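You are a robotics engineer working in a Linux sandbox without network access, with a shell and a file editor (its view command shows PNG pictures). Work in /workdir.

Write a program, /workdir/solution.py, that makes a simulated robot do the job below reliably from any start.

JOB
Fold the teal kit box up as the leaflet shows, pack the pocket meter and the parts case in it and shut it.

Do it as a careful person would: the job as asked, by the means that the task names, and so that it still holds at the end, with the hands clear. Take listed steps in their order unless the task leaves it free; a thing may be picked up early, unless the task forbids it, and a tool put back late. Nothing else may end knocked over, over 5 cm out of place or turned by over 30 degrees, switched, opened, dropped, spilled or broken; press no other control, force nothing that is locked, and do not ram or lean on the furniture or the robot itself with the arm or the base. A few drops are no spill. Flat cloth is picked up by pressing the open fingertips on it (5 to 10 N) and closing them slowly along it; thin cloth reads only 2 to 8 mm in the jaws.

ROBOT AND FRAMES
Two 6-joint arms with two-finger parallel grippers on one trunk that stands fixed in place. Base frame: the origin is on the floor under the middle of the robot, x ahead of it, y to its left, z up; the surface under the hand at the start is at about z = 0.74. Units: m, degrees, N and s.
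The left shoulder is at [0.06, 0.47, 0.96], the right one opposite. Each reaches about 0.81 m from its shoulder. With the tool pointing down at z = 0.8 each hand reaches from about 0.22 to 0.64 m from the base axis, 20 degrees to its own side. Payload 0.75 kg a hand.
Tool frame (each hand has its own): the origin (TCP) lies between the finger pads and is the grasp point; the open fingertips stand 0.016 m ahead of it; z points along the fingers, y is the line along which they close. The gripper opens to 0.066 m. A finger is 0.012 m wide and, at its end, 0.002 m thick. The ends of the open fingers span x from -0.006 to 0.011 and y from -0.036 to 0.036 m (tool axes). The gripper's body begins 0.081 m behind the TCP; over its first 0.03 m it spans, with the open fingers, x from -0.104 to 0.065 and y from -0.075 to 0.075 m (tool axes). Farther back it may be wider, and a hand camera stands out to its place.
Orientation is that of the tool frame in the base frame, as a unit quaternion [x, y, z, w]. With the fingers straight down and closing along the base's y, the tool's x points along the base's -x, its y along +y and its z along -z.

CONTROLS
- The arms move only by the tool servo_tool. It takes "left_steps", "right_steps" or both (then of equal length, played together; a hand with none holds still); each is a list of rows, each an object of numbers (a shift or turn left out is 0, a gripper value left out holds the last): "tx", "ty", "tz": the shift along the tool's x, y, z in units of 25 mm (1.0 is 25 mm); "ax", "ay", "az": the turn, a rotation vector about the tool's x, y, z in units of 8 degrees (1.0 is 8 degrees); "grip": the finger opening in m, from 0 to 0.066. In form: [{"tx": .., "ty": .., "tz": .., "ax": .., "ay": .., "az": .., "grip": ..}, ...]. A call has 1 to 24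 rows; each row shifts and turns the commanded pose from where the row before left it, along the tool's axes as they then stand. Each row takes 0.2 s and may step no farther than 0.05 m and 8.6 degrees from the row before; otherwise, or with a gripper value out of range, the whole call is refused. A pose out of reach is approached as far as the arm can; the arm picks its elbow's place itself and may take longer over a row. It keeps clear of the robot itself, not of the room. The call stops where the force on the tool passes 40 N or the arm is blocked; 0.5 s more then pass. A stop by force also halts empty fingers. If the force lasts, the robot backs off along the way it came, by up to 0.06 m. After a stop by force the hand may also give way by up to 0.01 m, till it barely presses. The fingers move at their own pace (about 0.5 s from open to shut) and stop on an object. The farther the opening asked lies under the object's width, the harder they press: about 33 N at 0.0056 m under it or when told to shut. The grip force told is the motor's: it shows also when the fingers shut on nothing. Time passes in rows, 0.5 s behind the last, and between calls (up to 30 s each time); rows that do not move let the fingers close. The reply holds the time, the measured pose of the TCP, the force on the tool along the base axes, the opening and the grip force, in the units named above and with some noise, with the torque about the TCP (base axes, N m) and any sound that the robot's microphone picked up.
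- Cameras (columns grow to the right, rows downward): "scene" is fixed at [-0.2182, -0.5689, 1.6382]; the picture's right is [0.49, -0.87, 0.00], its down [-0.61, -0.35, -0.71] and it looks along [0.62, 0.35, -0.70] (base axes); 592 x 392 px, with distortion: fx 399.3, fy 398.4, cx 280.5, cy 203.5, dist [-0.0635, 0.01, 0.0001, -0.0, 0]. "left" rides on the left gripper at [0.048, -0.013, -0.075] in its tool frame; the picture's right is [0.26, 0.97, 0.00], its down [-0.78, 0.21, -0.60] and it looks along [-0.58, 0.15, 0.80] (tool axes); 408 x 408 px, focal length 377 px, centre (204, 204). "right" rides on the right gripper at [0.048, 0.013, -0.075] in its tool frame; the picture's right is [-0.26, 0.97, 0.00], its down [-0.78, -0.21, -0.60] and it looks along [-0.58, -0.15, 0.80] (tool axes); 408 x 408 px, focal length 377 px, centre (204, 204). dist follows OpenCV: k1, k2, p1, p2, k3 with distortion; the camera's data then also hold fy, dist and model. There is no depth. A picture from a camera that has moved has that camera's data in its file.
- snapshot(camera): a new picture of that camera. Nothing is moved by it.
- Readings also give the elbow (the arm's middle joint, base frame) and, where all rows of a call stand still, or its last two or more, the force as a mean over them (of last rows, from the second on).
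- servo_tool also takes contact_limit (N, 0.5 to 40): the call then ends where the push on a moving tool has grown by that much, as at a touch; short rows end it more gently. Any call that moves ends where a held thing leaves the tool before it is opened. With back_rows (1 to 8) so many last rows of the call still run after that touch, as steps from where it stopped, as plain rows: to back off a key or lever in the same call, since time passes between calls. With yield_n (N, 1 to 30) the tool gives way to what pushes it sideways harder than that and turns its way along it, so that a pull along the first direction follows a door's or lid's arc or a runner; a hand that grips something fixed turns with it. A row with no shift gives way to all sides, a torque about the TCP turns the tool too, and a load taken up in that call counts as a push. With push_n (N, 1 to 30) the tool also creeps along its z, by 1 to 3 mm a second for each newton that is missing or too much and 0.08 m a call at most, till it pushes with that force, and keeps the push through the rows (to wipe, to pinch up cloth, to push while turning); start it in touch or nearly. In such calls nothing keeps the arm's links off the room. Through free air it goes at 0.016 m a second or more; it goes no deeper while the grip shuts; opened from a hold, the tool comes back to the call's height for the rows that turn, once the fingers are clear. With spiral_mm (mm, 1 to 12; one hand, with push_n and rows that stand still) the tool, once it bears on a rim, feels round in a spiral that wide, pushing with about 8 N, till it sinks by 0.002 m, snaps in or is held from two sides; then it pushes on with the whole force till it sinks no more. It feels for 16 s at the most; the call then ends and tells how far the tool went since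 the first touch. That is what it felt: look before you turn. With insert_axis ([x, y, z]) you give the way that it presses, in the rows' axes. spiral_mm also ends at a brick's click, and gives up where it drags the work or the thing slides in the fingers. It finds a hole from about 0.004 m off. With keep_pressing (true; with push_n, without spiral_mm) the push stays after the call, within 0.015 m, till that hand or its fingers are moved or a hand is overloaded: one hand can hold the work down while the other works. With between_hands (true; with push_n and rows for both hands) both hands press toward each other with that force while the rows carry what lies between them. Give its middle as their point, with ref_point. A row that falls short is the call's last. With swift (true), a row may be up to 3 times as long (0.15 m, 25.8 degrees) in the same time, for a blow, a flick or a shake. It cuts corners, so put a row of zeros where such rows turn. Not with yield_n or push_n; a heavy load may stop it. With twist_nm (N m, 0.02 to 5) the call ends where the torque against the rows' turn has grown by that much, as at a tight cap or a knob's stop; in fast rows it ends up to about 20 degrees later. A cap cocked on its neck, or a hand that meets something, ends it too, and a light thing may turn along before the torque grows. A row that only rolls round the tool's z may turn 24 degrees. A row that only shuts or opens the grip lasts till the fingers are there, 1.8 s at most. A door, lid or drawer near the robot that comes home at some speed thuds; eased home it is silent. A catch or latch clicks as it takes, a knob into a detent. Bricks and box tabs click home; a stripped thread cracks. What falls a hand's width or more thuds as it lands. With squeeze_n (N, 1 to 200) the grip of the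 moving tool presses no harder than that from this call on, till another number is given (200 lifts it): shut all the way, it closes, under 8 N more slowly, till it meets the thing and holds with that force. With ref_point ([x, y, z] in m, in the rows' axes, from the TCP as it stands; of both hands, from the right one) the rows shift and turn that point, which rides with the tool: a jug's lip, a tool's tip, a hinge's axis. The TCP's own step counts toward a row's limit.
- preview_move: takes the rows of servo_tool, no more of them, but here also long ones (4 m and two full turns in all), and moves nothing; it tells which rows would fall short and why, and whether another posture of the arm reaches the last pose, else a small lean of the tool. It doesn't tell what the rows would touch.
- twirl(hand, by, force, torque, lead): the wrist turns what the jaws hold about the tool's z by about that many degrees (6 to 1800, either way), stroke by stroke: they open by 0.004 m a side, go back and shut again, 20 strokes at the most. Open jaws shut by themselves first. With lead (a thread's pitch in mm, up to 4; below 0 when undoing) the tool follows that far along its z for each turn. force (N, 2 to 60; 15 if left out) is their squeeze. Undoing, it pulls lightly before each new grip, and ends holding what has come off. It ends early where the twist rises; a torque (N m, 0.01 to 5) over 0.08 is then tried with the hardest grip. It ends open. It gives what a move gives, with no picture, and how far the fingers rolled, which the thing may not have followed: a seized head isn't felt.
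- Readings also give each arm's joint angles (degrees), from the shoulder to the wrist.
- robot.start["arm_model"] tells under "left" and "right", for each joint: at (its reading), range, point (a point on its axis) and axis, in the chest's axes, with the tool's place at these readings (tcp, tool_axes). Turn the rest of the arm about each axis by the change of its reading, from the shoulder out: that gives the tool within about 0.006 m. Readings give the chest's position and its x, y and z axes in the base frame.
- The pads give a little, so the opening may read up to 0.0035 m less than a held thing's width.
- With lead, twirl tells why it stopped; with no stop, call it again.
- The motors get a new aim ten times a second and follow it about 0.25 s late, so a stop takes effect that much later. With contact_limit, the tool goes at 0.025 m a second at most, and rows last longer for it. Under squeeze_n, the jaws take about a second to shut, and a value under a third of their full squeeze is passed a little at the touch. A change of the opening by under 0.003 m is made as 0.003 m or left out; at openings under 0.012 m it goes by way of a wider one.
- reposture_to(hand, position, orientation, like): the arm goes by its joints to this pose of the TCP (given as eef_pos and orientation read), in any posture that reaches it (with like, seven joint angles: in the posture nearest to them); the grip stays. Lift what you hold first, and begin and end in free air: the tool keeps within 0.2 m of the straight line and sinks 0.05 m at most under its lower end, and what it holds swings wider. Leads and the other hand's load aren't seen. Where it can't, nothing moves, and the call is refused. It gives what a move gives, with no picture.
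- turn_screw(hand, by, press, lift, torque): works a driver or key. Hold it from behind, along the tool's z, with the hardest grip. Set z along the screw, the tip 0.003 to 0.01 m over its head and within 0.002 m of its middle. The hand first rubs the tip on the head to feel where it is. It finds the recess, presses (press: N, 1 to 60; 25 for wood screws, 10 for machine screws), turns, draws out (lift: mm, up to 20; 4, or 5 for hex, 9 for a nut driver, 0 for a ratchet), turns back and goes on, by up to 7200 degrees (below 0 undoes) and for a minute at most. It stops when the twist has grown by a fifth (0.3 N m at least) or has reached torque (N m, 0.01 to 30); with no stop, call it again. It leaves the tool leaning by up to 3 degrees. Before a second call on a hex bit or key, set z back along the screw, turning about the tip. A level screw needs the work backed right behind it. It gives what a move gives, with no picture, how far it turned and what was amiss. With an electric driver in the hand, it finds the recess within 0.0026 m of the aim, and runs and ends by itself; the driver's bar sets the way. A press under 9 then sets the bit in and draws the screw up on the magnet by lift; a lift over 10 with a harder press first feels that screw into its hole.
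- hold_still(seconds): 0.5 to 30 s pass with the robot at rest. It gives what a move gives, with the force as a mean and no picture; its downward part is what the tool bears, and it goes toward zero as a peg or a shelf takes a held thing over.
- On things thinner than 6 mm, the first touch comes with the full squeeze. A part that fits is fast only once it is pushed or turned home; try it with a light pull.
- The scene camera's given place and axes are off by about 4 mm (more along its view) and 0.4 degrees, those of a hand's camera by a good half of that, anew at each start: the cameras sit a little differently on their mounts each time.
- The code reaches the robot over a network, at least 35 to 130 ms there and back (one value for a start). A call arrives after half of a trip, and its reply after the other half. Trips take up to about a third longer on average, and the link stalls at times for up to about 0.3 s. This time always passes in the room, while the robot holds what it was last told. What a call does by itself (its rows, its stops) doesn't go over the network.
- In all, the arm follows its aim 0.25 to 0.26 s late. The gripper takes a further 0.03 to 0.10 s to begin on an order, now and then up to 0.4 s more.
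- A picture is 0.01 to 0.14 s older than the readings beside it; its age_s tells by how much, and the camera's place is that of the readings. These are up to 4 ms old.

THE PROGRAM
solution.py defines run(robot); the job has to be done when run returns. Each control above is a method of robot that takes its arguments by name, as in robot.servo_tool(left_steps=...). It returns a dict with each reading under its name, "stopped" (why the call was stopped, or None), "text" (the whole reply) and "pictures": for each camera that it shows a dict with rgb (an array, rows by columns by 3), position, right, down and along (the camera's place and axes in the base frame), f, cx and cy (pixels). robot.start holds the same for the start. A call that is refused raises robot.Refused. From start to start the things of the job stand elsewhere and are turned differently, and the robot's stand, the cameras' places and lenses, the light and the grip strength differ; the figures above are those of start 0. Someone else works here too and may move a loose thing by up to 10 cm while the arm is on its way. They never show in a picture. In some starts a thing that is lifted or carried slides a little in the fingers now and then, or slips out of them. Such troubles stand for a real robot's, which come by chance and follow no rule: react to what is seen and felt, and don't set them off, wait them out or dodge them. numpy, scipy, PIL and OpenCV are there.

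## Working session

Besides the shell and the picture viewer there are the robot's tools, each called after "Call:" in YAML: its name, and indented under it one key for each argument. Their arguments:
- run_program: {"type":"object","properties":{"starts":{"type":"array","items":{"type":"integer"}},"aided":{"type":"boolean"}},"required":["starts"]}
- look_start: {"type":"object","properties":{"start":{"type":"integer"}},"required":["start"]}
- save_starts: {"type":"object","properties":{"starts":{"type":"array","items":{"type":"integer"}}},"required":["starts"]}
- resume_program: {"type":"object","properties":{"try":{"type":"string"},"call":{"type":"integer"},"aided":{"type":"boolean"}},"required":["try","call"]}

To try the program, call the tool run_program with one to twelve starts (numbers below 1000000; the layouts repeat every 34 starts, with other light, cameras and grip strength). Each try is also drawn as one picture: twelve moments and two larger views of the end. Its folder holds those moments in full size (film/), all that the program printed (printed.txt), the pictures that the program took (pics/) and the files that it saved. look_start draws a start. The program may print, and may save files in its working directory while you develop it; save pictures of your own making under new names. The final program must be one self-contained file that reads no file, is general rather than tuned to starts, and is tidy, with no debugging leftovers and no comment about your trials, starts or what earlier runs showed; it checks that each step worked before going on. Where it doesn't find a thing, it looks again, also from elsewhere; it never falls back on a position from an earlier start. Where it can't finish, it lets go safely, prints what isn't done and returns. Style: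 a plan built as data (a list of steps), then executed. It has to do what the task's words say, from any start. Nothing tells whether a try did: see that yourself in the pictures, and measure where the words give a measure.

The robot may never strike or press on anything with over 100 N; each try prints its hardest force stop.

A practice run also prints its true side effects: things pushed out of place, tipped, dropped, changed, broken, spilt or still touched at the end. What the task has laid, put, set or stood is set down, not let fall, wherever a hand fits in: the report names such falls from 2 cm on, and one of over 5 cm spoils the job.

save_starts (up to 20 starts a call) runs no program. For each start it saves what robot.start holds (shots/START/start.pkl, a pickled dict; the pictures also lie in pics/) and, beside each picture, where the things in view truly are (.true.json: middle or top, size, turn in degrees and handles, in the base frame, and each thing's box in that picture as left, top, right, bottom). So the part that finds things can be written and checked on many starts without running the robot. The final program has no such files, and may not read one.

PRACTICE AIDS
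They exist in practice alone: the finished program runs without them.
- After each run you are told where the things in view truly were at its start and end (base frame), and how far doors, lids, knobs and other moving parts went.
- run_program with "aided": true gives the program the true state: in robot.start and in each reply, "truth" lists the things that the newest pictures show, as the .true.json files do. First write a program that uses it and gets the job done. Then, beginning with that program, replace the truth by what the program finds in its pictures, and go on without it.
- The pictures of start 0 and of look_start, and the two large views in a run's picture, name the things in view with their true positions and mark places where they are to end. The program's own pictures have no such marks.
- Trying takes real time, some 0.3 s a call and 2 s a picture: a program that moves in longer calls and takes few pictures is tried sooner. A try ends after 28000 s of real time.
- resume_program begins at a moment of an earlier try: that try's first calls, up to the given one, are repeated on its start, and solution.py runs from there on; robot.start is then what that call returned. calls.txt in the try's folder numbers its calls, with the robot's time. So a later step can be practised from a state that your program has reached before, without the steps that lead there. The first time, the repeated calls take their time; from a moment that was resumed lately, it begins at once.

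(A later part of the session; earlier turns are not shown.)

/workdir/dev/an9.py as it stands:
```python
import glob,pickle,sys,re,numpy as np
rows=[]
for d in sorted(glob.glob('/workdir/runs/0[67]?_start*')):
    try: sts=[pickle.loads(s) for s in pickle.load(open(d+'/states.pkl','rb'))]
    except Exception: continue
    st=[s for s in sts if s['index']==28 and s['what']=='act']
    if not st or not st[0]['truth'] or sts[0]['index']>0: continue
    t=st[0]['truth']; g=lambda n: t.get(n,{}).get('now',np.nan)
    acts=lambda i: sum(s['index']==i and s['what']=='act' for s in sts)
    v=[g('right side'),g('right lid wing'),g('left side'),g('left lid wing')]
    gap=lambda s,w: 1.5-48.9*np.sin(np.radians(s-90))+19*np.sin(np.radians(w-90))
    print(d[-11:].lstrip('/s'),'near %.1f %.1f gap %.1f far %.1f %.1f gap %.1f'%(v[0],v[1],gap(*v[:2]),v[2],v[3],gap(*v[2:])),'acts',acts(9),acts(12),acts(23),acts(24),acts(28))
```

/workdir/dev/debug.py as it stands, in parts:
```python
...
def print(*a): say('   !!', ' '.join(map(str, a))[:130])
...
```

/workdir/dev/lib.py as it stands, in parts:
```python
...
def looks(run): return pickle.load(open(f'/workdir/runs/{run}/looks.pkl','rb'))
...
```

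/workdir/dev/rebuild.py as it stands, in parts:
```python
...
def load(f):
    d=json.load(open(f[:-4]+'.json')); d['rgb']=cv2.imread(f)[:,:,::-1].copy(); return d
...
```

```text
truly, at the start (base frame, m): teal kit box middle [0.493, -0.027, 0.741], turned 176.0 degrees; pocket meter middle [0.468, 0.383, 0.748], turned 124.0 degrees; teal kit box inside top [0.493, -0.028, 0.743], turned 176.0 degrees; parts case middle [0.47, -0.376, 0.751], turned 154.0 degrees; teal kit box right back ear middle [0.374, -0.13, 0.741], turned to 0.0 degrees (shut 90.0, open 0.0); teal kit box right lid wing middle [0.377, -0.24, 0.742], turned to 0.0 degrees (shut 90.0, open 0.0); teal kit box back wall middle [0.485, -0.138, 0.741], turned to -0.0 degrees (shut 90.0, open 0.0); teal kit box lid middle [0.478, -0.244, 0.742], turned to 0.0 degrees (shut 90.0, open 0.0); teal kit box right side middle [0.382, -0.019, 0.741], turned to -0.0 degrees (shut 90.0, open 0.0); teal kit box lid flap middle [0.471, -0.345, 0.741], turned to -0.0 degrees (shut 90.0, open 0.0); teal kit box right front ear middle [0.39, 0.093, 0.741], turned to 0.0 degrees (shut 90.0, open 0.0); teal kit box left lid wing middle [0.578, -0.254, 0.742], turned to 0.0 degrees (shut 90.0, open 0.0); teal kit box left back ear middle [0.596, -0.145, 0.741], turned to 0.0 degrees (shut 90.0, open 0.0); teal kit box inner wall middle [0.504, 0.139, 0.741], turned to 0.0 degrees (shut 90.0, open 0.0); teal kit box wall top middle [0.502, 0.112, 0.741], turned to 0.0 degrees (shut 90.0, open 0.0); teal kit box left side middle [0.604, -0.034, 0.741], turned to -0.0 degrees (shut 90.0, open 0.0)
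truly, at the end (base frame, m): teal kit box middle [0.374, 0.019, 0.741], turned -179.0 degrees; pocket meter middle [0.372, 0.05, 0.751], turned -89.0 degrees; teal kit box inside top [0.374, 0.017, 0.743], turned -179.0 degrees; parts case middle [0.378, -0.025, 0.751], turned -89.0 degrees; orange pulley middle [0.401, 0.525, 0.762], turned 180.0 degrees; teal kit box wall top middle [0.372, 0.102, 0.791], turned to 88.9 degrees (shut 90.0, open 0.0); pulley rest middle [0.4, 0.525, 0.745], turned -90.0 degrees; teal kit box front wall middle [0.372, 0.105, 0.766], turned to 89.4 degrees (shut 90.0, open 0.0); teal kit box lid flap middle [0.372, 0.094, 0.774], turned to 88.1 degrees (shut 90.0, open 0.0); teal kit box back wall middle [0.375, -0.069, 0.766], turned to 87.3 degrees (shut 90.0, open 0.0); teal kit box right back ear middle [0.316, -0.066, 0.766], turned to 89.4 degrees (shut 90.0, open 0.0); teal kit box left back ear middle [0.434, -0.064, 0.766], turned to 89.4 degrees (shut 90.0, open 0.0); teal kit box lid middle [0.374, 0.011, 0.792], turned to 91.3 degrees (shut 90.0, open 0.0); teal kit box right lid wing middle [0.291, 0.014, 0.773], turned to 89.1 degrees (shut 90.0, open 0.0); teal kit box right side middle [0.287, 0.017, 0.766], turned to 89.5 degrees (shut 90.0, open 0.0); white bearing post middle [0.511, 0.617, 0.773], turned -90.0 degrees
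truly, parts that move: teal kit box right back ear turns from 90 (shut) to 0 (open) degrees: 0 at the start, -27.9 to 152.9 on the way, 89.4 at the end; teal kit box right lid wing turns from 90 (shut) to 0 (open) degrees: 0 at the start, 0 to 149.7 on the way, 89.1 at the end; teal kit box back wall turns from 90 (shut) to 0 (open) degrees: -0 at the start, -0.8 to 90.5 on the way, 87.3 at the end; teal kit box lid turns from 90 (shut) to 0 (open) degrees: 0 at the start, -3.2 to 92 on the way, 91.3 at the end; teal kit box right side turns from 90 (shut) to 0 (open) degrees: -0 at the start, -0 to 146.8 on the way, 89.5 at the end; teal kit box lid flap turns from 90 (shut) to 0 (open) degrees: -0 at the start, -18.1 to 135.8 on the way, 88.1 at the end; teal kit box right front ear turns from 90 (shut) to 0 (open) degrees: 0 at the start, -28 to 153.1 on the way, 89.6 at the end; teal kit box left lid wing turns from 90 (shut) to 0 (open) degrees: 0 at the start, 0 to 148.8 on the way, 88.6 at the end

start 13: the program ran to its end; ended at 1086 s after 384 calls; force stops 0; side effects: none; picture: runs/082_start13/film.png
truly, at the start (base frame, m): teal kit box middle [0.476, 0.069, 0.741], turned 176.0 degrees; pocket meter middle [0.58, 0.393, 0.748], turned -68.0 degrees; teal kit box inside top [0.476, 0.067, 0.743], turned 176.0 degrees; parts case middle [0.472, -0.355, 0.748], turned -158.0 degrees; teal kit box right front ear middle [0.374, 0.189, 0.741], turned to -0.0 degrees (shut 90.0, open 0.0); teal kit box right lid wing middle [0.358, -0.143, 0.741], turned to 0.0 degrees (shut 90.0, open 0.0); teal kit box right side middle [0.365, 0.077, 0.741], turned to 0.0 degrees (shut 90.0, open 0.0); teal kit box right back ear middle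 [0.357, -0.033, 0.741], turned to 0.0 degrees (shut 90.0, open 0.0); teal kit box front wall middle [0.485, 0.18, 0.741], turned to -0.0 degrees (shut 90.0, open 0.0); teal kit box wall top middle [0.487, 0.207, 0.741], turned to -0.0 degrees (shut 90.0, open 0.0); teal kit box inner wall middle [0.489, 0.235, 0.741], turned to 0.0 degrees (shut 90.0, open 0.0); teal kit box lid middle [0.459, -0.148, 0.741], turned to 0.0 degrees (shut 90.0, open 0.0); teal kit box back wall middle [0.467, -0.042, 0.741], turned to -0.0 degrees (shut 90.0, open 0.0); teal kit box lid flap middle [0.451, -0.249, 0.741], turned to 0.0 degrees (shut 90.0, open 0.0); teal kit box left front ear middle [0.595, 0.172, 0.741], turned to -0.0 degrees (shut 90.0, open 0.0); teal kit box left lid wing middle [0.56, -0.159, 0.741], turned to 0.0 degrees (shut 90.0, open 0.0)
truly, at the end (base frame, m): teal kit box middle [0.368, 0.031, 0.741], turned -179.0 degrees; pocket meter middle [0.365, 0.061, 0.751], turned -90.0 degrees; teal kit box inside top [0.368, 0.029, 0.743], turned -179.0 degrees; parts case middle [0.371, -0.011, 0.751], turned -90.0 degrees; teal kit box wall top middle [0.368, 0.114, 0.791], turned to 88.8 degrees (shut 90.0, open 0.0); orange pulley middle [0.401, 0.525, 0.762], turned 180.0 degrees; teal kit box front wall middle [0.368, 0.118, 0.766], turned to 89.4 degrees (shut 90.0, open 0.0); teal kit box back wall middle [0.369, -0.057, 0.766], turned to 87.4 degrees (shut 90.0, open 0.0); teal kit box right back ear middle [0.31, -0.053, 0.766], turned to 89.5 degrees (shut 90.0, open 0.0); blue thumb nut middle [0.35, 0.61, 0.747], turned -90.0 degrees; teal kit box left back ear middle [0.428, -0.052, 0.766], turned to 89.4 degrees (shut 90.0, open 0.0); teal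 kit box lid middle [0.369, 0.024, 0.791], turned to 92.2 degrees (shut 90.0, open 0.0); white bearing cap middle [0.439, 0.617, 0.762], turned -90.0 degrees; teal kit box right lid wing middle [0.286, 0.026, 0.772], turned to 88.9 degrees (shut 90.0, open 0.0); teal kit box right side middle [0.282, 0.03, 0.766], turned to 89.8 degrees (shut 90.0, open 0.0); teal kit box left side middle [0.455, 0.032, 0.766], turned to 89.8 degrees (shut 90.0, open 0.0)
truly, parts that move: teal kit box right front ear turns from 90 (shut) to 0 (open) degrees: -0 at the start, -27.9 to 153.1 on the way, 89.6 at the end; teal kit box right lid wing turns from 90 (shut) to 0 (open) degrees: 0 at the start, 0 to 149 on the way, 88.9 at the end; teal kit box right side turns from 90 (shut) to 0 (open) degrees: 0 at the start, 0 to 146.5 on the way, 89.8 at the end; teal kit box right back ear turns from 90 (shut) to 0 (open) degrees: 0 at the start, -27.9 to 152 on the way, 89.5 at the end; teal kit box front wall turns from 90 (shut) to 0 (open) degrees: -0 at the start, -4.3 to 90.6 on the way, 89.4 at the end; teal kit box wall top turns from 90 (shut) to 0 (open) degrees: -0 at the start, -0.3 to 98.1 on the way, 88.8 at the end; teal kit box inner wall turns from 90 (shut) to 0 (open) degrees: 0 at the start, 0 to 109.4 on the way, 90.3 at the end; teal kit box lid turns from 90 (shut) to 0 (open) degrees: 0 at the start, -0.5 to 92.6 on the way, 92.2 at the end

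start 15: the program ran to its end; ended at 1197 s after 419 calls; force stops 0; side effects: none; picture: runs/082_start15/film.png
truly, at the start (base frame, m): teal kit box middle [0.398, 0.018, 0.741], turned 156.0 degrees; pocket meter middle [0.366, 0.356, 0.748], turned 156.0 degrees; teal kit box inside top [0.398, 0.017, 0.743], turned 156.0 degrees; parts case middle [0.478, -0.325, 0.748], turned -111.0 degrees; teal kit box back wall middle [0.353, -0.083, 0.741], turned to -0.0 degrees (shut 90.0, open 0.0); teal kit box lid middle [0.309, -0.18, 0.741], turned to -0.0 degrees (shut 90.0, open 0.0); teal kit box left back ear middle [0.454, -0.128, 0.741], turned to 0.0 degrees (shut 90.0, open 0.0); teal kit box right front ear middle [0.343, 0.166, 0.741], turned to -0.0 degrees (shut 90.0, open 0.0); teal kit box right lid wing middle [0.216, -0.142, 0.741], turned to 0.0 degrees (shut 90.0, open 0.0); teal kit box left lid wing middle [0.4, -0.224, 0.741], turned to 0.0 degrees (shut 90.0, open 0.0); teal kit box wall top middle [0.455, 0.145, 0.741], turned to -0.0 degrees (shut 90.0, open 0.0); teal kit box inner wall middle [0.467, 0.17, 0.741], turned to -0.0 degrees (shut 90.0, open 0.0); teal kit box front wall middle [0.444, 0.12, 0.741], turned to -0.0 degrees (shut 90.0, open 0.0); teal kit box left side middle [0.5, -0.028, 0.741], turned to 0.0 degrees (shut 90.0, open 0.0); teal kit box lid flap middle [0.268, -0.273, 0.741], turned to 0.0 degrees (shut 90.0, open 0.0); teal kit box left front ear middle [0.546, 0.075, 0.741], turned to -0.0 degrees (shut 90.0, open 0.0)
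truly, at the end (base frame, m): teal kit box middle [0.375, 0.02, 0.741], turned -180.0 degrees; pocket meter middle [0.371, 0.05, 0.751], turned -90.0 degrees; teal kit box inside top [0.375, 0.018, 0.743], turned -180.0 degrees; parts case middle [0.38, -0.021, 0.751], turned -90.0 degrees; orange pulley middle [0.401, 0.525, 0.762], turned 180.0 degrees; teal kit box wall top middle [0.374, 0.103, 0.791], turned to 87.9 degrees (shut 90.0, open 0.0); pulley rest middle [0.4, 0.525, 0.745], turned -90.0 degrees; teal kit box front wall middle [0.374, 0.106, 0.766], turned to 89.4 degrees (shut 90.0, open 0.0); teal kit box back wall middle [0.376, -0.068, 0.766], turned to 87.3 degrees (shut 90.0, open 0.0); teal kit box right back ear middle [0.317, -0.064, 0.766], turned to 89.4 degrees (shut 90.0, open 0.0); teal kit box left back ear middle [0.435, -0.063, 0.766], turned to 89.4 degrees (shut 90.0, open 0.0); blue thumb nut middle [0.35, 0.61, 0.747], turned -90.0 degrees; white bearing cap middle [0.439, 0.617, 0.762], turned -90.0 degrees; teal kit box lid middle [0.375, 0.012, 0.792], turned to 91.9 degrees (shut 90.0, open 0.0); teal kit box right side middle [0.288, 0.019, 0.766], turned to 89.6 degrees (shut 90.0, open 0.0); white bearing post middle [0.511, 0.617, 0.773], turned -90.0 degrees
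truly, parts that move: teal kit box back wall turns from 90 (shut) to 0 (open) degrees: -0 at the start, -2 to 90.5 on the way, 87.3 at the end; teal kit box lid turns from 90 (shut) to 0 (open) degrees: -0 at the start, -0.5 to 92.5 on the way, 91.9 at the end; teal kit box left back ear turns from 90 (shut) to 0 (open) degrees: 0 at the start, -29.6 to 149 on the way, 89.4 at the end; teal kit box right front ear turns from 90 (shut) to 0 (open) degrees: -0 at the start, -25.8 to 152.8 on the way, 89.6 at the end; teal kit box right lid wing turns from 90 (shut) to 0 (open) degrees: 0 at the start, 0 to 148 on the way, 88.3 at the end; teal kit box left lid wing turns from 90 (shut) to 0 (open) degrees: 0 at the start, -0.1 to 147.5 on the way, 88 at the end; teal kit box wall top turns from 90 (shut) to 0 (open) degrees: -0 at the start, -0.1 to 98.1 on the way, 87.9 at the end; teal kit box inner wall turns from 90 (shut) to 0 (open) degrees: -0 at the start, -0 to 109.3 on the way, 91.2 at the end

start 17: the program ran to its end; ended at 1156 s after 405 calls; force stops 0; side effects: none; picture: runs/082_start17/film.png
truly, at the start (base frame, m): teal kit box middle [0.337, 0.001, 0.742], turned 156.0 degrees; pocket meter middle [0.505, 0.225, 0.748], turned 29.0 degrees; teal kit box inside top [0.337, -0.001, 0.743], turned 156.0 degrees; parts case middle [0.565, -0.462, 0.748], turned 98.0 degrees; teal kit box front wall middle [0.382, 0.103, 0.742], turned to 0.0 degrees (shut 90.0, open 0.0); teal kit box wall top middle [0.393, 0.129, 0.742], turned to 0.0 degrees (shut 90.0, open 0.0); teal kit box right front ear middle [0.281, 0.148, 0.742], turned to 0.0 degrees (shut 90.0, open 0.0); teal kit box inner wall middle [0.404, 0.154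, 0.742], turned to 0.0 degrees (shut 90.0, open 0.0); teal kit box right side middle [0.236, 0.045, 0.742], turned to -0.0 degrees (shut 90.0, open 0.0); teal kit box left front ear middle [0.484, 0.06, 0.742], turned to 0.0 degrees (shut 90.0, open 0.0); teal kit box left lid wing middle [0.342, -0.241, 0.741], turned to 0.0 degrees (shut 90.0, open 0.0); teal kit box left side middle [0.439, -0.043, 0.742], turned to -0.0 degrees (shut 90.0, open 0.0); teal kit box left back ear middle [0.395, -0.145, 0.742], turned to -0.0 degrees (shut 90.0, open 0.0); teal kit box lid middle [0.251, -0.198, 0.741], turned to 0.1 degrees (shut 90.0, open 0.0); teal kit box back wall middle [0.293, -0.101, 0.742], turned to -0.1 degrees (shut 90.0, open 0.0); teal kit box right back ear middle [0.191, -0.056, 0.742], turned to -0.0 degrees (shut 90.0, open 0.0)
truly, at the end (base frame, m): teal kit box middle [0.37, 0.028, 0.741], turned 177.0 degrees; pocket meter middle [0.365, 0.059, 0.751], turned -93.0 degrees; teal kit box inside top [0.369, 0.026, 0.743], turned 177.0 degrees; parts case middle [0.36, -0.014, 0.751], turned 87.0 degrees; orange pulley middle [0.351, 0.425, 0.762], turned 180.0 degrees; pulley rest middle [0.35, 0.425, 0.745], turned -90.0 degrees; white bearing cap middle [0.389, 0.517, 0.762], turned -90.0 degrees; blue thumb nut middle [0.3, 0.51, 0.747], turned -90.0 degrees; teal kit box wall top middle [0.374, 0.111, 0.791], turned to 88.1 degrees (shut 90.0, open 0.0); white bearing post middle [0.461, 0.517, 0.773], turned -90.0 degrees; teal kit box front wall middle [0.374, 0.114, 0.766], turned to 89.4 degrees (shut 90.0, open 0.0); green brush holder middle [0.384, 0.573, 0.777], turned -90.0 degrees; motor parts holder middle [0.425, 0.545, 0.75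], turned -90.0 degrees; blue pole shoe middle [0.457, 0.573, 0.804], turned -90.0 degrees; field coil middle [0.295, 0.585, 0.753], turned -90.0 degrees; teal kit box back wall middle [0.365, -0.06, 0.766], turned to 87.3 degrees (shut 90.0, open 0.0)
truly, parts that move: teal kit box front wall turns from 90 (shut) to 0 (open) degrees: 0 at the start, -1.2 to 90.6 on the way, 89.4 at the end; teal kit box wall top turns from 90 (shut) to 0 (open) degrees: 0 at the start, -0.2 to 98.1 on the way, 88.1 at the end; teal kit box right front ear turns from 90 (shut) to 0 (open) degrees: 0 at the start, -23 to 152.8 on the way, 89.6 at the end; teal kit box inner wall turns from 90 (shut) to 0 (open) degrees: 0 at the start, -1.5 to 109.3 on the way, 91.1 at the end; teal kit box right side turns from 90 (shut) to 0 (open) degrees: -0 at the start, -0 to 144.4 on the way, 89.5 at the end; teal kit box left front ear turns from 90 (shut) to 0 (open) degrees: 0 at the start, -31 to 150.1 on the way, 89.6 at the end; teal kit box left lid wing turns from 90 (shut) to 0 (open) degrees: 0 at the start, -0.5 to 148.1 on the way, 88.2 at the end; teal kit box left side turns from 90 (shut) to 0 (open) degrees: -0 at the start, -0 to 147.4 on the way, 89.5 at the end
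```

```bash
cd /workdir; ./s 082; sed -i "s#0\[67\]?_start#0[678]?_start#" dev/an9.py; python3 dev/an9.py | grep -E '^082|^079'; python3 dev/an11.py 082; echo; python3 dev/an11.py 07? 
```

```text
== 082_start1
  acts 5:2 18:3
  [19] >> #320 heard: click, click
  [28] !! The box is folded, packed and shut.
  [28] end #456 1244s real 1808s cpu 97s
== 082_start11
  acts 5:2 11:2 21:2
  [19] >> #290 heard: click, click
  [28] !! The box is folded, packed and shut.
  [28] end #434 1220s real 1779s cpu 94s
== 082_start13
  acts 
  [19] >> #248 heard: click, click
  [28] !! The box is folded, packed and shut.
  [28] end #384 1086s real 1545s cpu 84s
== 082_start15
  acts 11:2
  [19] >> #282 heard: click, click
  [28] !! The box is folded, packed and shut.
  [28] end #419 1197s real 1764s cpu 93s
== 082_start17
  acts 18:2
  [14] poor track #180 0.75
  [14] poor track #181 0.75
  [19] >> #268 heard: click, click
  [28] !! The box is folded, packed and shut.
  [28] end #405 1156s real 1652s cpu 104s
== 082_start22
  acts 9:2
  [19] >> #283 heard: click, click
  [28] !! The box is folded, packed and shut.
  [28] end #418 1224s real 1693s cpu 95s
== 082_start25
  acts 4:2 11:2
  [4] >> #65 stopped in row 3 (right hand): the held thing left the tool; the commanded pose is now the measured one
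  [4] !! put the parts case out of the way: the parts case is not in the fingers
  [19] >> #290 stopped in row 24 (left hand): the held thing left the tool; the commanded pose is now the measured one
  [19] >> #294 heard: click, click
  [28] !! The box is folded, packed and shut.
  [28] end #433 1223s real 1696s cpu 92s
== 082_start28
  acts 5:2 18:3
  [19] >> #287 stopped in row 24 (left hand): the held thing left the tool; the commanded pose is now the measured one
  [19] >> #292 heard: click, click
  [28] !! The box is folded, packed and shut.
  [28] end #430 1194s real 1657s cpu 89s
== 082_start3
  acts 
  [19] >> #258 stopped in row 3 (left hand): the held thing left the tool; the commanded pose is now the measured one
  [19] >> #262 heard: click, click
  [28] !! The box is folded, packed and shut.
  [28] end #400 1132s real 1668s cpu 87s
== 082_start5
  acts 21:2
  [14] poor track #189 0.79
  [19] >> #261 stopped in row 24 (left hand): the held thing left the tool; the commanded pose is now the measured one
  [19] >> #266 heard: click, click
  [28] !! The box is folded, packed and shut.
  [28] end #412 1150s real 1612s cpu 99s
== 082_start7
  acts 
  [19] >> #248 stopped in row 24 (left hand): the held thing left the tool; the commanded pose is now the measured one
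  [19] >> #253 heard: click, click
  [28] !! The box is folded, packed and shut.
  [28] end #391 1144s real 1586s cpu 90s
== 082_start9
  acts 8:2 11:2
  [19] >> #282 stopped in row 15 (left hand): the held thing left the tool; the commanded pose is now the measured one
  [19] >> #283 stopped in row 6 (left hand): the held thing left the tool; the commanded pose is now the measured one
  [19] >> #288 heard: click, click
  [28] !! The box is folded, packed and shut.
  [28] end #426 1190s real 1664s cpu 94s
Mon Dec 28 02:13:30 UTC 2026
079_start22 near 89.2 88.1 gap 1.6 far 89.6 87.1 gap 0.9 acts 1 1 1 1 1
079_start25 near 89.5 87.3 gap 1.0 far 89.5 86.1 gap 0.6 acts 1 1 1 1 1
079_start28 near 89.6 87.2 gap 0.9 far 89.4 87.1 gap 1.1 acts 1 1 1 1 1
079_start56 near 89.7 85.8 gap 0.4 far 89.5 85.9 gap 0.6 acts 1 1 1 1 1
079_start90 near 89.4 87.7 gap 1.2 far 89.4 86.5 gap 0.9 acts 1 1 1 1 1
082_start1 near 89.0 89.1 gap 2.1 far 89.0 88.6 gap 1.9 acts 1 1 1 1 1
082_start11 near 89.4 89.5 gap 1.8 far 89.5 88.9 gap 1.6 acts 1 1 1 1 1
082_start13 near 89.8 89.1 gap 1.4 far 89.8 89.7 gap 1.6 acts 1 1 1 1 1
082_start15 near 89.1 88.4 gap 1.7 far 89.4 88.1 gap 1.4 acts 1 1 1 1 1
082_start17 near 89.1 89.8 gap 2.2 far 89.5 88.4 gap 1.4 acts 1 1 1 1 1
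082_start22 near 89.9 88.7 gap 1.2 far 89.5 88.5 gap 1.4 acts 2 1 1 1 1
082_start25 near 89.2 88.4 gap 1.7 far 89.5 88.9 gap 1.6 acts 1 1 1 1 1
082_start28 near 89.7 88.4 gap 1.2 far 89.5 88.4 gap 1.4 acts 1 1 1 1 1
082_start3 near 89.3 88.7 gap 1.7 far 89.5 89.3 gap 1.7 acts 1 1 1 1 1
082_start5 near 89.3 88.4 gap 1.6 far 89.5 89.1 gap 1.6 acts 1 1 1 1 1
082_start7 near 89.7 89.5 gap 1.6 far 89.7 88.4 gap 1.2 acts 1 1 1 1 1
082_start9 near 89.5 88.4 gap 1.4 far 89.3 88.8 gap 1.7 acts 1 1 1 1 1
near 13 from flat 12
              top   rest before  floor   rise   xerr     dw     wb   Fout     Fz    Fz0   xend   zend     wc
good    12  31.67  10.83   0.00   3.43   0.28   0.47   1.31  51.67   9.00   3.08  19.67   1.48  -1.37  51.92
        sd   6.94   1.34   0.00   0.68   0.23   0.49   0.29   0.27   2.16   2.29   3.20   3.21   2.08   0.61
  from raised 1 good 1
far 16 from flat 12
              top   rest before  floor   rise   xerr     dw     wb   Fout     Fz    Fz0   xend   zend     wc
part     4   6.00   6.00   0.00   3.33   1.90  -0.80   2.90  51.45   9.50  -2.25  12.25 -20.30  -2.50  49.62
        sd   1.58   1.58   0.00   0.33   1.01   0.34   0.43   0.09   2.96   0.43   1.09   0.30   0.42   0.08
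good     8  36.25  15.62   0.00   2.89   1.61  -0.78   2.89  51.62  13.62  -2.62  13.25  -8.72   3.35  50.99
        sd  15.36   3.50   0.00   0.45   0.71   0.58   0.39   0.32   4.64   0.86   1.48   8.04   4.05   0.58
  from raised 4 good 4
front 17 from flat 16
              top   rest before  floor   rise   xerr     dw     wb   Fout     Fz    Fz0   xend   zend     wc
slip<2   4   0.00   0.00   0.00   2.77   0.47   0.32   0.88  51.27  10.50   3.75  18.50  -9.20   1.95  49.85
        sd   0.00   0.00   0.00   0.19   0.19   0.33   0.25   0.20   1.50   2.86   1.80   1.36   1.37   0.05
part     4  17.00   6.50   0.00   3.20   0.40   0.58   1.25  51.62   9.50   3.00  19.00  -4.20  -0.15  50.25
        sd  12.04   1.66   0.00   0.25   0.07   0.37   0.22   0.25   1.12   1.58   0.71   2.13   1.00   0.55
good     8  32.25   9.75   0.00   3.28   0.45   0.15   1.00  51.52   8.00   3.75  20.25  -4.78   1.60  50.37
        sd   1.85   0.83   0.00   0.41   0.26   0.49   0.26   0.29   2.55   1.79   1.56   0.90   0.62   0.08
  from raised 1 good 1

near 43 from flat 36
              top   rest before  floor   rise   xerr     dw     wb   Fout     Fz    Fz0   xend   zend     wc
slip<2   7   0.00   0.00   0.00   3.27   0.30   0.37   1.01  51.53   9.86   3.00  22.71  -9.84   1.87  49.96
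        sd   0.00   0.00   0.00   0.56   0.16   0.42   0.21   0.27   1.25   1.85   1.28   0.62   0.95   0.05
part     5  11.00   6.60   0.00   3.58   0.36   0.20   1.44  51.80   8.00   4.80  20.00  -7.94   1.96  50.36
        sd   9.53   1.02   0.00   0.39   0.12   0.49   0.43   0.27   2.19   2.64   1.79   5.09   3.49   0.72
good    24  32.25  10.79   0.00   3.13   0.14   0.46   1.52  51.85   8.92   4.62  19.75   1.22  -1.84  52.00
        sd   4.75   1.15   0.00   1.30   0.24   0.55   0.39   0.36   1.89   2.46   4.67   3.03   1.97   0.52
  from raised 7 good 7
far 50 from flat 34
              top   rest before  floor   rise   xerr     dw     wb   Fout     Fz    Fz0   xend   zend     wc
slip<2   5   0.00   0.00   0.00   3.24   1.96  -1.08   2.94  51.74  16.80  -2.60  13.00 -15.22  -1.30  49.96
        sd   0.00   0.00   0.00   0.22   0.80   0.20   0.44   0.55   7.65   0.49   1.67   0.92   0.73   0.14
part    16   5.12   5.12   0.00   3.38   1.50  -0.91   2.76  51.66  13.69  -2.50  12.69 -15.85  -2.49  49.89
        sd   2.29   2.29   0.00   0.35   0.74   0.57   0.61   0.33   8.01   0.94   1.45   0.95   1.09   0.12
good    13  31.77  13.69   0.00   3.04   1.58  -0.75   2.72  51.63  12.62  -2.08  12.62  -6.55   1.45  50.95
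        sd  14.61   2.73   0.00   0.42   0.67   0.33   0.63   0.47   8.65   1.00   1.55   6.01   2.65   0.68
  from raised 16 good 16
front 41 from flat 36
              top   rest before  floor   rise   xerr     dw     wb   Fout     Fz    Fz0   xend   zend     wc
slip<2   7   0.00   0.00   0.00   3.60   0.26   0.21   1.00  51.46   9.71   2.14  20.71  -6.93   2.21  49.89
        sd   0.00   0.00   0.00   0.32   0.09   0.39   0.36   0.34   1.91   0.99   2.55   1.12   1.26   0.08
part     7  11.14   4.43   0.00   3.41   0.17  -0.01   1.29  51.77  10.29   2.43  18.00  -5.59   1.11  50.19
        sd  12.90   2.38   0.00   0.35   0.24   0.30   0.31   0.42   2.19   1.68   1.51   2.73   1.56   0.46
good    22  34.32  10.59   0.00   3.34   0.30  -0.02   1.11  51.60   8.86   3.00  19.50  -3.11   1.88  50.39
        sd   1.29   0.78   0.00   0.38   0.21   0.43   0.38   0.42   2.32   2.07   2.08   1.03   0.82   0.19
  from raised 5 good 5
```

```bash
cd /workdir; for k in 7 1 3 28; do echo == $k; grep -E 'shut_lid|tuck_lid' runs/082_start$k/verb.txt | tail -8 | cut -c1-230; tail -4 runs/082_start$k/out.txt; done
```

```text
== 7
#380 1084s shut_lid/tuck_lid r tip [-5.2 6.9 90.4] err [-5.2 -0.8 -4.5] F [-7 -11 6] w0.0 q [50 33 98 71 25 89] | [ 0.363  0.017 -3.   ] fw=89 wt=90 iw=89 bw=90 lid=69 fl=82 fwg=88 ffe=90 ns=90 nwg=90 nfe=90 nbe=90
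#380 1084s shut_lid/tuck_lid l tip [-0.2 93.6 38.5] err [-0.2 0.6 0.5] F [-3 1 -1] w65.9 q [-33 32 115 -84 37 -48] | [ 0.363  0.017 -3.   ] fw=89 wt=90 iw=89 bw=90 lid=69 fl=82 fwg=88 ffe=90 ns=90 nwg=90 nfe=90 nbe=90
#381 1088s shut_lid/tuck_lid l tip [-0.5 71.5 59.5] err [-0.5 -1.5 -1.5] F [-8 9 2] w65.9 q [-41 28 106 -46 33 -93] | [ 0.363  0.017 -3.   ] fw=89 wt=90 iw=89 bw=90 lid=69 fl=110 fwg=88 ffe=90 ns=90 nwg=90 nfe=90 nbe=90
#382 1091s shut_lid/tuck_lid l tip [-3.1 78.8 61.2] err [-3.1 -1.2 1.2] F [10 -8 -7] w65.9 q [-38 28 110 -59 33 -78] | [ 0.364  0.017 -3.   ] fw=89 wt=90 iw=89 bw=87 lid=89 fl=90 fs=90 fwg=88 ffe=90 ns=90 nwg=89 nfe=90
#382 1091s shut_lid/tuck_lid r tip [-3.3 12.8 63.5] err [-3.3 -3.0 -6.6] F [-6 -11 7] w0.0 q [50 37 96 75 24 84] | [ 0.364  0.017 -3.   ] fw=89 wt=90 iw=89 bw=87 lid=89 fl=90 fs=90 fwg=88 ffe=90 ns=90 nwg=89 nfe=90
#383 1093s tuck_lid/move l tip [-2.1 125.9 99.5] err [-2.1 0.9 -0.5] F [10 -7 -7] w65.9 q [-32 19 115 -54 38 -79] | [ 0.364  0.017 -3.   ] fw=89 wt=90 iw=89 bw=87 lid=90 fl=89 fs=90 fwg=88 ns=90 nwg=89 nfe=90 nbe=89
#384 1095s act/shut_lid r tip [-4.2 25.4 53.2] err [-4.2 -2.1 -4.0] F [-5 -9 10] w0.0 q [51 40 94 78 23 83] | [ 0.364  0.017 -3.   ] fw=89 wt=90 iw=89 bw=90 lid=92 fl=88 fs=90 fwg=88 ffe=90 ns=90 nwg=89 nfe=90
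#386 1128s shut_lid/rise r tip [-3.1 25.8 156.3] err [-3.1 -1.6 -0.9] F [-1 0 -8] w0.0 q [51 28 91 51 29 111] | [ 0.364  0.017 -3.   ] fw=89 wt=90 iw=89 bw=88 lid=95 fl=85 fs=90 fwg=88 ffe=90 ns=90 nwg=89 nfe=90
   look #374 0.98 pose [361 18] -2.3 err [-1.6 -1.3] 0.7 fw=88 wt=92 iw=90/88 bw=9? lid=6/3 fl=79/82 fs=90 fwg=91/88 ffe=89 fbe=90? ns=90 nwg=89 nfe=91/90 nbe=91
   look #390 0.95 pose [363 21] -2.1 err [-1.1 3.9] 0.9 fw=89 wt=92/90 iw=90 bw=87 lid=90? fl=90/85 fs=92? fwg=90? ffe=89 fbe=90? ns=89 nwg=90 nfe=91/90 nbe=91
   !! The box is folded, packed and shut.
end #391 1144s real 1586s cpu 90s
== 1
#445 1184s shut_lid/tuck_lid r tip [-2.5 7.5 90.5] err [-2.5 -0.2 -4.4] F [-5 -9 6] w0.0 q [50 35 95 65 27 91] | [ 0.364  0.019 -1.   ] fw=89 wt=86 iw=93 bw=90 lid=69 fl=81 fs=89 fwg=89 ffe=90 ns=89 nwg=89 nfe=90
#445 1184s shut_lid/tuck_lid l tip [1.8 92.2 39.8] err [1.8 -0.8 1.8] F [3 -0 -2] w66.0 q [-33 32 115 -84 38 -45] | [ 0.364  0.019 -1.   ] fw=89 wt=86 iw=93 bw=90 lid=69 fl=81 fs=89 fwg=89 ffe=90 ns=89 nwg=89 nfe=90
#446 1188s shut_lid/tuck_lid l tip [-0.2 70.7 60.0] err [-0.2 -2.3 -1.0] F [-11 12 1] w66.0 q [-41 28 106 -45 34 -91] | [ 0.364  0.02  -1.   ] fw=89 wt=86 iw=93 bw=90 lid=68 fl=110 fs=89 fwg=89 ffe=90 ns=89 nwg=89 nfe=90
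#447 1191s shut_lid/tuck_lid l tip [0.1 76.9 61.8] err [0.1 -3.1 1.8] F [10 -10 -8] w66.0 q [-38 28 109 -58 34 -76] | [ 0.365  0.019 -1.   ] fw=89 wt=86 iw=93 bw=87 lid=88 fl=90 fs=89 fwg=88 ffe=90 ns=89 nwg=89 nfe=90
#447 1191s shut_lid/tuck_lid r tip [-0.8 13.2 63.6] err [-0.8 -2.6 -6.5] F [-3 -8 6] w0.0 q [51 39 93 69 26 87] | [ 0.365  0.019 -1.   ] fw=89 wt=86 iw=93 bw=87 lid=88 fl=90 fs=89 fwg=88 ffe=90 ns=89 nwg=89 nfe=90
#448 1194s tuck_lid/move l tip [0.8 123.7 101.0] err [0.8 -1.3 1.0] F [11 -8 -7] w66.0 q [-33 19 115 -53 39 -78] | [ 0.365  0.019 -1.   ] fw=89 wt=86 iw=93 bw=87 lid=89 fl=90 fs=89 fwg=88 ns=89 nwg=89 nfe=90 nbe=89
#449 1195s act/shut_lid r tip [-0.4 24.8 51.6] err [-0.4 -2.6 -5.6] F [-8 -10 7] w0.0 q [51 42 91 69 25 87] | [ 0.365  0.019 -1.   ] fw=89 wt=86 iw=93 bw=90 lid=92 fl=88 fs=90 fwg=88 ffe=90 ns=90 nwg=89 nfe=90
#451 1228s shut_lid/rise r tip [1.6 26.5 161.0] err [1.6 -0.9 3.8] F [0 0 -9] w0.0 q [51 30 88 47 32 111] | [ 0.365  0.018 -1.   ] fw=89 wt=86 iw=93 bw=87 lid=93 fl=87 fs=90 fwg=88 ffe=90 ns=90 nwg=89 nfe=90
   look #439 0.98 pose [367 22] -1.2 err [4.5 1.4] -0.2 fw=89 wt=91/87 iw=90/92 bw=6? lid=12/10 fl=78/81 fs=90 fwg=91/89 ffe=90 fbe=89? ns=89 nwg=88/89 nfe=91/90 nbe=91
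   look #455 0.95 pose [370 23] -0.8 err [4.9 4.9] 0.2 fw=91 wt=91/86 iw=90/93 bw=87 lid=90/93 fl=90/87 fs=92? fwg=90? ffe=90 fbe=89 ns=87/90 nwg=90 nfe=91/90 nbe=91/89
   !! The box is folded, packed and shut.
end #456 1244s real 1808s cpu 97s
== 3
#389 1072s shut_lid/tuck_lid r tip [-3.2 8.4 94.4] err [-3.2 0.6 -0.5] F [-6 -11 6] w0.0 q [49 34 96 69 26 91] | [ 0.37  0.02 -2.  ] fw=89 wt=89 iw=90 bw=90 lid=67 fl=82 fs=90 fwg=89 ffe=90 ns=89 nwg=89 nfe=90
#389 1072s shut_lid/tuck_lid l tip [0.8 92.9 38.8] err [0.8 -0.1 0.8] F [-0 1 0] w66.0 q [-32 33 113 -82 40 -50] | [ 0.37  0.02 -2.  ] fw=89 wt=89 iw=90 bw=90 lid=67 fl=82 fs=90 fwg=89 ffe=90 ns=89 nwg=89 nfe=90
#390 1076s shut_lid/tuck_lid l tip [-0.1 71.4 58.0] err [-0.1 -1.6 -3.0] F [-13 13 1] w66.0 q [-39 30 104 -44 37 -94] | [ 0.37  0.02 -2.  ] fw=89 wt=89 iw=90 bw=90 lid=67 fl=105 fs=90 fwg=89 ffe=90 ns=89 nwg=89 nfe=90
#391 1079s shut_lid/tuck_lid l tip [-2.0 78.9 59.0] err [-2.0 -1.1 -1.0] F [13 -8 -9] w66.0 q [-37 29 108 -57 36 -81] | [ 0.371  0.02  -1.   ] fw=89 wt=89 iw=90 bw=87 lid=87 fl=98 fs=90 fwg=89 ffe=90 ns=89 nwg=88 nfe=90
#391 1079s shut_lid/tuck_lid r tip [-1.4 14.4 67.6] err [-1.4 -1.4 -2.6] F [-5 -11 6] w0.0 q [50 38 94 73 24 87] | [ 0.371  0.02  -1.   ] fw=89 wt=89 iw=90 bw=87 lid=87 fl=98 fs=90 fwg=89 ffe=90 ns=89 nwg=88 nfe=90
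#392 1081s tuck_lid/move l tip [1.5 126.3 98.2] err [1.5 1.3 -1.8] F [12 -8 -8] w66.0 q [-31 21 113 -52 42 -81] | [ 0.371  0.02  -1.   ] fw=89 wt=89 iw=90 bw=87 lid=87 fl=91 fs=90 fwg=89 ns=89 nwg=88 nfe=90 nbe=89
#393 1083s act/shut_lid r tip [-2.6 25.3 52.7] err [-2.6 -2.1 -4.5] F [-8 -11 8] w0.0 q [51 41 91 73 24 88] | [ 0.371  0.02  -1.   ] fw=89 wt=89 iw=90 bw=90 lid=91 fl=89 fs=89 fwg=89 ffe=90 ns=89 nwg=88 nfe=90
#395 1116s shut_lid/rise r tip [-2.5 26.8 156.1] err [-2.5 -0.7 -1.1] F [-1 -1 -8] w0.0 q [51 30 89 50 30 115] | [ 0.371  0.02  -1.   ] fw=89 wt=89 iw=90 bw=87 lid=91 fl=88 fs=90 fwg=89 ffe=90 ns=90 nwg=88 nfe=90
   look #383 0.98 pose [372 18] -2.1 err [2.1 -5.1] -0.1 fw=89 wt=92/89 iw=90 bw=15? fl=80/82 fs=90 fwg=92/89 ffe=90 fbe=89? ns=90 nwg=88 nfe=90 nbe=91
   look #399 0.96 pose [376 19] -1.5 err [4.5 -1.0] -0.5 fw=90 wt=92/89 iw=90 bw=88 lid=92 fl=90/88 fs=91? fwg=90? ffe=90 fbe=89? ns=88? nwg=90 nfe=90 nbe=91/89
   !! The box is folded, packed and shut.
end #400 1132s real 1668s cpu 87s
== 28
#419 1134s shut_lid/tuck_lid r tip [-1.3 8.6 94.8] err [-1.3 0.9 -0.1] F [-10 -11 6] w0.0 q [47 34 95 69 28 91] | [ 0.375  0.017 -1.   ] fw=89 wt=89 iw=90 bw=90 lid=66 fl=82 fs=89 fwg=88 ffe=90 ns=90 nwg=88 nfe=90
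#419 1134s shut_lid/tuck_lid l tip [0.5 93.2 39.1] err [0.5 0.2 1.1] F [1 -1 -2] w66.0 q [-31 33 113 -86 38 -48] | [ 0.375  0.017 -1.   ] fw=89 wt=89 iw=90 bw=90 lid=66 fl=82 fs=89 fwg=88 ffe=90 ns=90 nwg=88 nfe=90
#420 1138s shut_lid/tuck_lid l tip [-0.0 72.0 57.9] err [-0.0 -1.0 -3.1] F [-11 11 1] w66.0 q [-39 30 104 -47 35 -93] | [ 0.375  0.017 -1.   ] fw=89 wt=89 iw=90 bw=90 lid=66 fl=103 fs=89 fwg=88 ffe=90 ns=90 nwg=88 nfe=90
#421 1141s shut_lid/tuck_lid l tip [-1.6 81.6 62.3] err [-1.6 1.6 2.3] F [11 -9 -8] w66.0 q [-36 28 109 -60 35 -78] | [0.376 0.02  0.   ] fw=89 wt=89 iw=90 bw=87 lid=86 fl=91 fs=89 fwg=88 ffe=90 ns=90 nwg=88 nfe=90
#421 1141s shut_lid/tuck_lid r tip [0.2 14.9 68.1] err [0.2 -0.9 -2.0] F [-7 -11 6] w0.0 q [47 38 93 73 27 86] | [0.376 0.02  0.   ] fw=89 wt=89 iw=90 bw=87 lid=86 fl=91 fs=89 fwg=88 ffe=90 ns=90 nwg=88 nfe=90
#422 1143s tuck_lid/move l tip [-2.4 125.0 98.9] err [-2.4 -0.0 -1.1] F [12 -8 -8] w66.0 q [-31 20 114 -55 39 -79] | [0.376 0.019 0.   ] fw=89 wt=89 iw=90 bw=87 lid=86 fl=91 fs=89 fwg=88 ns=90 nwg=88 nfe=90 nbe=89
#423 1145s act/shut_lid r tip [0.6 25.8 52.8] err [0.6 -1.7 -4.4] F [-11 -12 6] w0.0 q [49 41 90 73 25 88] | [0.376 0.02  0.   ] fw=89 wt=89 iw=90 bw=90 lid=91 fl=89 fs=89 fwg=88 ffe=90 ns=90 nwg=88 nfe=90
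#425 1177s shut_lid/rise r tip [-1.0 27.7 154.5] err [-1.0 0.3 -2.7] F [-2 -1 -9] w0.0 q [49 30 88 52 32 112] | [0.376 0.02  0.   ] fw=89 wt=89 iw=90 bw=87 lid=92 fl=88 fs=90 fwg=88 ffe=90 ns=90 nwg=88 nfe=90
   look #413 0.99 pose [377 18] -0.8 err [2.9 -1.6] 0.2 fw=89 wt=90 iw=90 bw=14? fl=80/82 fs=90 fwg=90/88 ffe=89 fbe=90? ns=90 nwg=87 nfe=91/90 nbe=90
   look #429 0.95 pose [381 21] -0.2 err [4.9 1.4] -0.2 fw=90 wt=90 iw=90 bw=87 lid=90 fl=90/88 fs=91? fwg=90? ffe=89 fbe=90? ns=88? nwg=90/88 nfe=91/90 nbe=90
   !! The box is folded, packed and shut.
end #430 1194s real 1657s cpu 89s
```

```bash
cd /workdir; ls runs/082_start7; cat runs/082_start7/out.txt | cut -c1-200 | tail -50
```

```text
calls.txt
film
film.png
looks.pkl
out.txt
pics
printed.txt
solution.py
states.pkl
verb.txt
18 #225 674s prise up the front
   look #229 0.98 pose [364 23] 0.1 err [-2.2 1.5] 0.1 fs=89 ffe=89 fbe=91? ns=89 nfe=92 nbe=91
   look #236 0.92 pose [365 23] 0.3 err [-1.3 0.9] 0.3 wt=3/0 fs=90/88 ffe=89 fbe=91 ns=88 nfe=91 nbe=91
   act #236
   look #244 0.96 pose [364 22] -0.1 err [-3.1 1.1] -0.1 fw=10 wt=5 fs=89 ffe=89 fbe=91 ns=88 nfe=91 nbe=91
19 #244 717s roll the front over the ears
   act #244
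   >> #248 stopped in row 24 (left hand): the held thing left the tool; the commanded pose is now the measured one
   >> #253 heard: click, click
   look #259 0.97 pose [367 17] -0.4 err [-1.4 -0.8] 0.6 fw=89 wt=81 iw=98 fs=91 ffe=89 fbe=90 ns=89 nfe=91/90 nbe=91
20 #259 756s lock the front
   act #260
   look #269 0.96 pose [365 18] -0.2 err [-1.4 -0.8] 0.8 fw=89 wt=92 iw=90/88 fs=90 ffe=89 fbe=91? ns=90 nfe=91/90 nbe=91
21 #269 778s prise up the lid
   look #272 0.94 pose [363 19] -0.3 err [-3.0 0.3] 0.7 fw=88 wt=92 iw=90/88 fs=91? ffe=89 fbe=91? ns=91? nfe=91/90 nbe=92?
   look #278 0.97 pose [363 19] -0.3 err [-3.0 1.2] 0.7 fw=88 wt=92 iw=90/88 fs=91 ffe=89 fbe=91/90 ns=91 nfe=91/90 nbe=92
   act #278
   look #286 0.95 pose [362 20] -0.1 err [-4.5 0.7] 0.9 fw=88 wt=92 iw=90/88 lid=4 fs=90 ffe=89 fbe=91 ns=91 nfe=91/90 nbe=92
22 #286 816s raise the lid
   look #288 0.97 pose [363 21] -0.3 err [-3.4 1.6] 0.7 fw=88 wt=92 iw=90/88 lid=5 fs=91 ffe=89 fbe=91 ns=91 nfe=91/90 nbe=92
   act #288
   look #297 0.87 pose [363 21] -0.1 err [-2.7 0.7] 0.9 fw=88 wt=92 iw=90/88 bw=31 lid=9 fs=91 ffe=89 fbe=91 ns=91 nfe=91/90 nbe=91
23 #297 853s fold in the far wing
   act #297
   look #305 0.97 pose [362 21] -0.6 err [-3.2 0.7] 0.4 fw=88 wt=92 iw=90/88 bw=31 lid=3 fl=-4 fs=91 fwg=89? ffe=89 fbe=91 ns=91 nfe=91/90 nbe=91
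24 #305 889s fold in the near wing
   act #305
   look #313 0.99 pose [361 21] -1.6 err [-2.8 0.7] 0.4 fw=88 wt=92 iw=90/88 bw=29 lid=3 fl=-6 fs=91 fwg=89? ffe=89 fbe=90 ns=91 nwg=90? nfe=91/90 nbe=91
25 #313 926s fold in the flap
   act #313
   look #321 0.97 pose [360 21] -2.2 err [-2.7 2.3] 0.8 fw=88 wt=92 iw=90/88 bw=10 lid=4 fl=79/82 fs=91 fwg=89? ffe=89 fbe=90 ns=91 nwg=91? nfe=91/90 nbe=91
26 #321 957s pack the pocket meter
   look #325 0.95 pose [361 21] -2.3 err [-2.4 1.9] 0.7 fw=86/89 wt=92 iw=90/88 bw=10? lid=4 fl=79/82 fs=91 fwg=90/88 ffe=89 fbe=90? ns=91 nwg=91 nfe=91/90 nbe=90
   found pocket meter #327 [518 375] -0 err [-5.7 2.3] 1 z 0.748 tilt 0
   act #327
   look #342 0.95 pose [360 20] -2.3 err [-2.6 1.3] 0.7 fw=86/89 wt=92 iw=90/88 bw=10? lid=4 fl=79/82 fs=90 fwg=90/88 ffe=89 fbe=90? ns=91 nwg=91 nfe=91/90 nbe=90
   found pocket meter #344 [360 48] -92 err [-2.8 -0.1] 1 z 0.751 tilt 0
27 #344 996s pack the parts case
   look #346 0.97 pose [361 20] -2.3 err [-2.4 1.0] 0.7 fw=86/89 wt=92 iw=90/88 bw=11? lid=4 fl=79/82 fs=90 fwg=91/88 ffe=89 fbe=90? ns=91 nwg=91 nfe=91/90 nbe=90
   found parts case #349 [527 -345] 2 err [-0.4 2.6] 0 z 0.748 tilt 0
   act #349
   look #366 0.94 pose [361 20] -2.3 err [-2.1 0.7] 0.7 fw=86/89 wt=92 iw=90/88 bw=11? lid=4 fl=79/82 fs=91 fwg=91/88 ffe=89 fbe=90? ns=91 nwg=91 nfe=91/90 nbe=90
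   found parts case #369 [357 -17] 88 err [-1.2 4.8] -0 z 0.751 tilt 0
28 #369 1050s shut the lid
   look #371 0.89 pose [362 21] -2.3 err [-1.0 1.8] 0.7 fw=87/89 wt=92 iw=90/88 bw=9? lid=6/3 fl=79/82 fs=92? fwg=91? ffe=89 fbe=90? ns=89 nwg=89 nfe=91/90 nbe=90
   act #371
   look #374 0.98 pose [361 18] -2.3 err [-1.6 -1.3] 0.7 fw=88 wt=92 iw=90/88 bw=9? lid=6/3 fl=79/82 fs=90 fwg=91/88 ffe=89 fbe=90? ns=90 nwg=89 nfe=91/90 nbe=91
   look #390 0.95 pose [363 21] -2.1 err [-1.1 3.9] 0.9 fw=89 wt=92/90 iw=90 bw=87 lid=90? fl=90/85 fs=92? fwg=90? ffe=89 fbe=90? ns=89 nwg=90 nfe=91/90 nbe=91
   !! The box is folded, packed and shut.
end #391 1144s real 1586s cpu 90s
```

```bash
cd /workdir; sed -n '/^9 #/,/^10 #/p' runs/082_start22/out.txt | cut -c1-160; grep -E 'raise_side' runs/082_start22/verb.txt | grep ' l tip' | cut -c1-200 | head -12; echo; python3 - <<'E'
import glob,pickle,numpy as np
# seen and true side angles right after each raise
for d in sorted(glob.glob('/workdir/runs/08[2]_start*')+glob.glob('/workdir/runs/079_start*')):
    L=pickle.load(open(d+'/looks.pkl','rb'))
    import sys
    o=[]
    for l in L:
        if l['kind']=='track' and l['step'].startswith('raise the') and 'side' in l['step']:
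            n=l['step'][10:]; idx={'far side':7,'near side':12}[n]
            o.append('%s %.1f/%.1f'%(n[:3],l['result'][3+idx],l['angles'].get(n,np.nan)))
    print(d[-12:],o)
E
```

```text
9 #132 322s raise the near side
   act #132
   look #140 0.96 pose [402 93] -1.5 err [4.6 2.2] 0.5 ns=83/86 nfe=-7 nbe=1/-8
   act #140
   look #148 0.94 pose [402 93] -1.6 err [5.0 2.0] 0.4 ns=87/90 nfe=-21 nbe=1/-22
10 #148 417s slide the blank within reach
#135 334s act/raise_side l tip [-47.9 48.8 29.1] err [5.3 -1.2 2.6] F [-13 7 13] w9.7 q [-51 29 105 10 41 -145] | [ 0.397  0.091 -1.   ] ns=138 nfe=-5 nbe=-5
#137 367s act/raise_side l tip [-80.6 50.2 36.6] err [-0.7 0.2 -2.0] F [9 -11 -7] w40.3 q [-55 26 110 9 41 -150] | [ 0.397  0.091 -2.   ] ns=86 nfe=-8 nbe=-8
#138 368s raise_side/rise l tip [-79.8 50.3 88.7] err [0.1 0.3 0.1] F [-1 -0 -9] w40.3 q [-55 19 108 8 50 -147] | [ 0.397  0.091 -2.   ] ns=86 nfe=-8 nbe=-8
#143 380s act/raise_side l tip [-49.9 50.9 27.7] err [3.1 0.9 2.0] F [-14 8 14] w8.5 q [-51 30 105 10 42 -144] | [ 0.397  0.091 -2.   ] ns=144 nfe=-20 nbe=-20
#145 413s act/raise_side l tip [-79.4 49.0 41.2] err [0.5 -1.0 2.6] F [9 -11 -6] w40.0 q [-54 26 109 9 43 -147] | [ 0.397  0.091 -2.   ] ns=90 nfe=-22 nbe=-22
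#146 414s raise_side/rise l tip [-80.5 48.4 89.6] err [-0.6 -1.6 0.9] F [0 -0 -8] w40.0 q [-54 20 107 8 50 -146] | [ 0.397  0.091 -2.   ] ns=90 nfe=-22 nbe=-22
#183 507s act/raise_side l tip [50.0 48.8 30.7] err [-3.8 -1.2 2.0] F [10 -2 14] w11.8 q [-41 40 84 -5 63 -128] | [0.348 0.1   1.   ] fs=140 ffe=-9 fbe=-9 ns=89 nfe=-22 nbe=-22
#185 540s act/raise_side l tip [81.6 50.0 40.0] err [1.7 -0.0 1.4] F [-14 10 2] w40.3 q [-39 42 78 -4 67 -126] | [0.348 0.1   1.   ] fs=88 ffe=-13 fbe=-13 ns=89 nfe=-22 nbe=-22
#186 542s raise_side/rise l tip [81.3 48.4 90.7] err [1.4 -1.6 2.0] F [1 -0 -8] w40.3 q [-39 37 76 -4 73 -127] | [0.348 0.1   1.   ] fs=88 ffe=-13 fbe=-13 ns=89 nfe=-22 nbe=-22

/079_start22 ['nea 84.6/86.7', 'far 86.4/88.1']
/079_start25 ['nea 86.3/87.7', 'far 86.7/88.0']
/079_start28 ['nea 86.0/86.9', 'far 86.1/86.9']
/079_start56 ['nea 86.4/87.7', 'far 85.5/86.8']
/079_start90 ['nea 86.1/87.3', 'far 86.1/87.3']
s/082_start1 ['nea 87.1/87.3', 'far 85.4/86.5']
/082_start11 ['nea 86.6/87.6', 'far 86.8/87.8']
/082_start13 ['nea 85.6/87.4', 'far 86.6/87.7']
/082_start15 ['nea 85.8/86.7', 'far 87.2/87.8']
/082_start17 ['nea 84.2/86.1', 'far 86.8/88.0']
/082_start22 ['nea 83.5/85.5', 'nea 87.3/89.6', 'far 85.9/87.7']
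/082_start25 ['nea 85.5/86.8', 'far 86.4/87.7']
/082_start28 ['nea 86.8/87.8', 'far 85.9/86.7']
s/082_start3 ['nea 85.3/86.8', 'far 86.3/87.5']
s/082_start5 ['nea 85.3/86.1', 'far 85.4/86.6']
s/082_start7 ['nea 86.6/87.8', 'far 86.2/87.6']
s/082_start9 ['nea 85.8/87.7', 'far 85.5/86.8']
```

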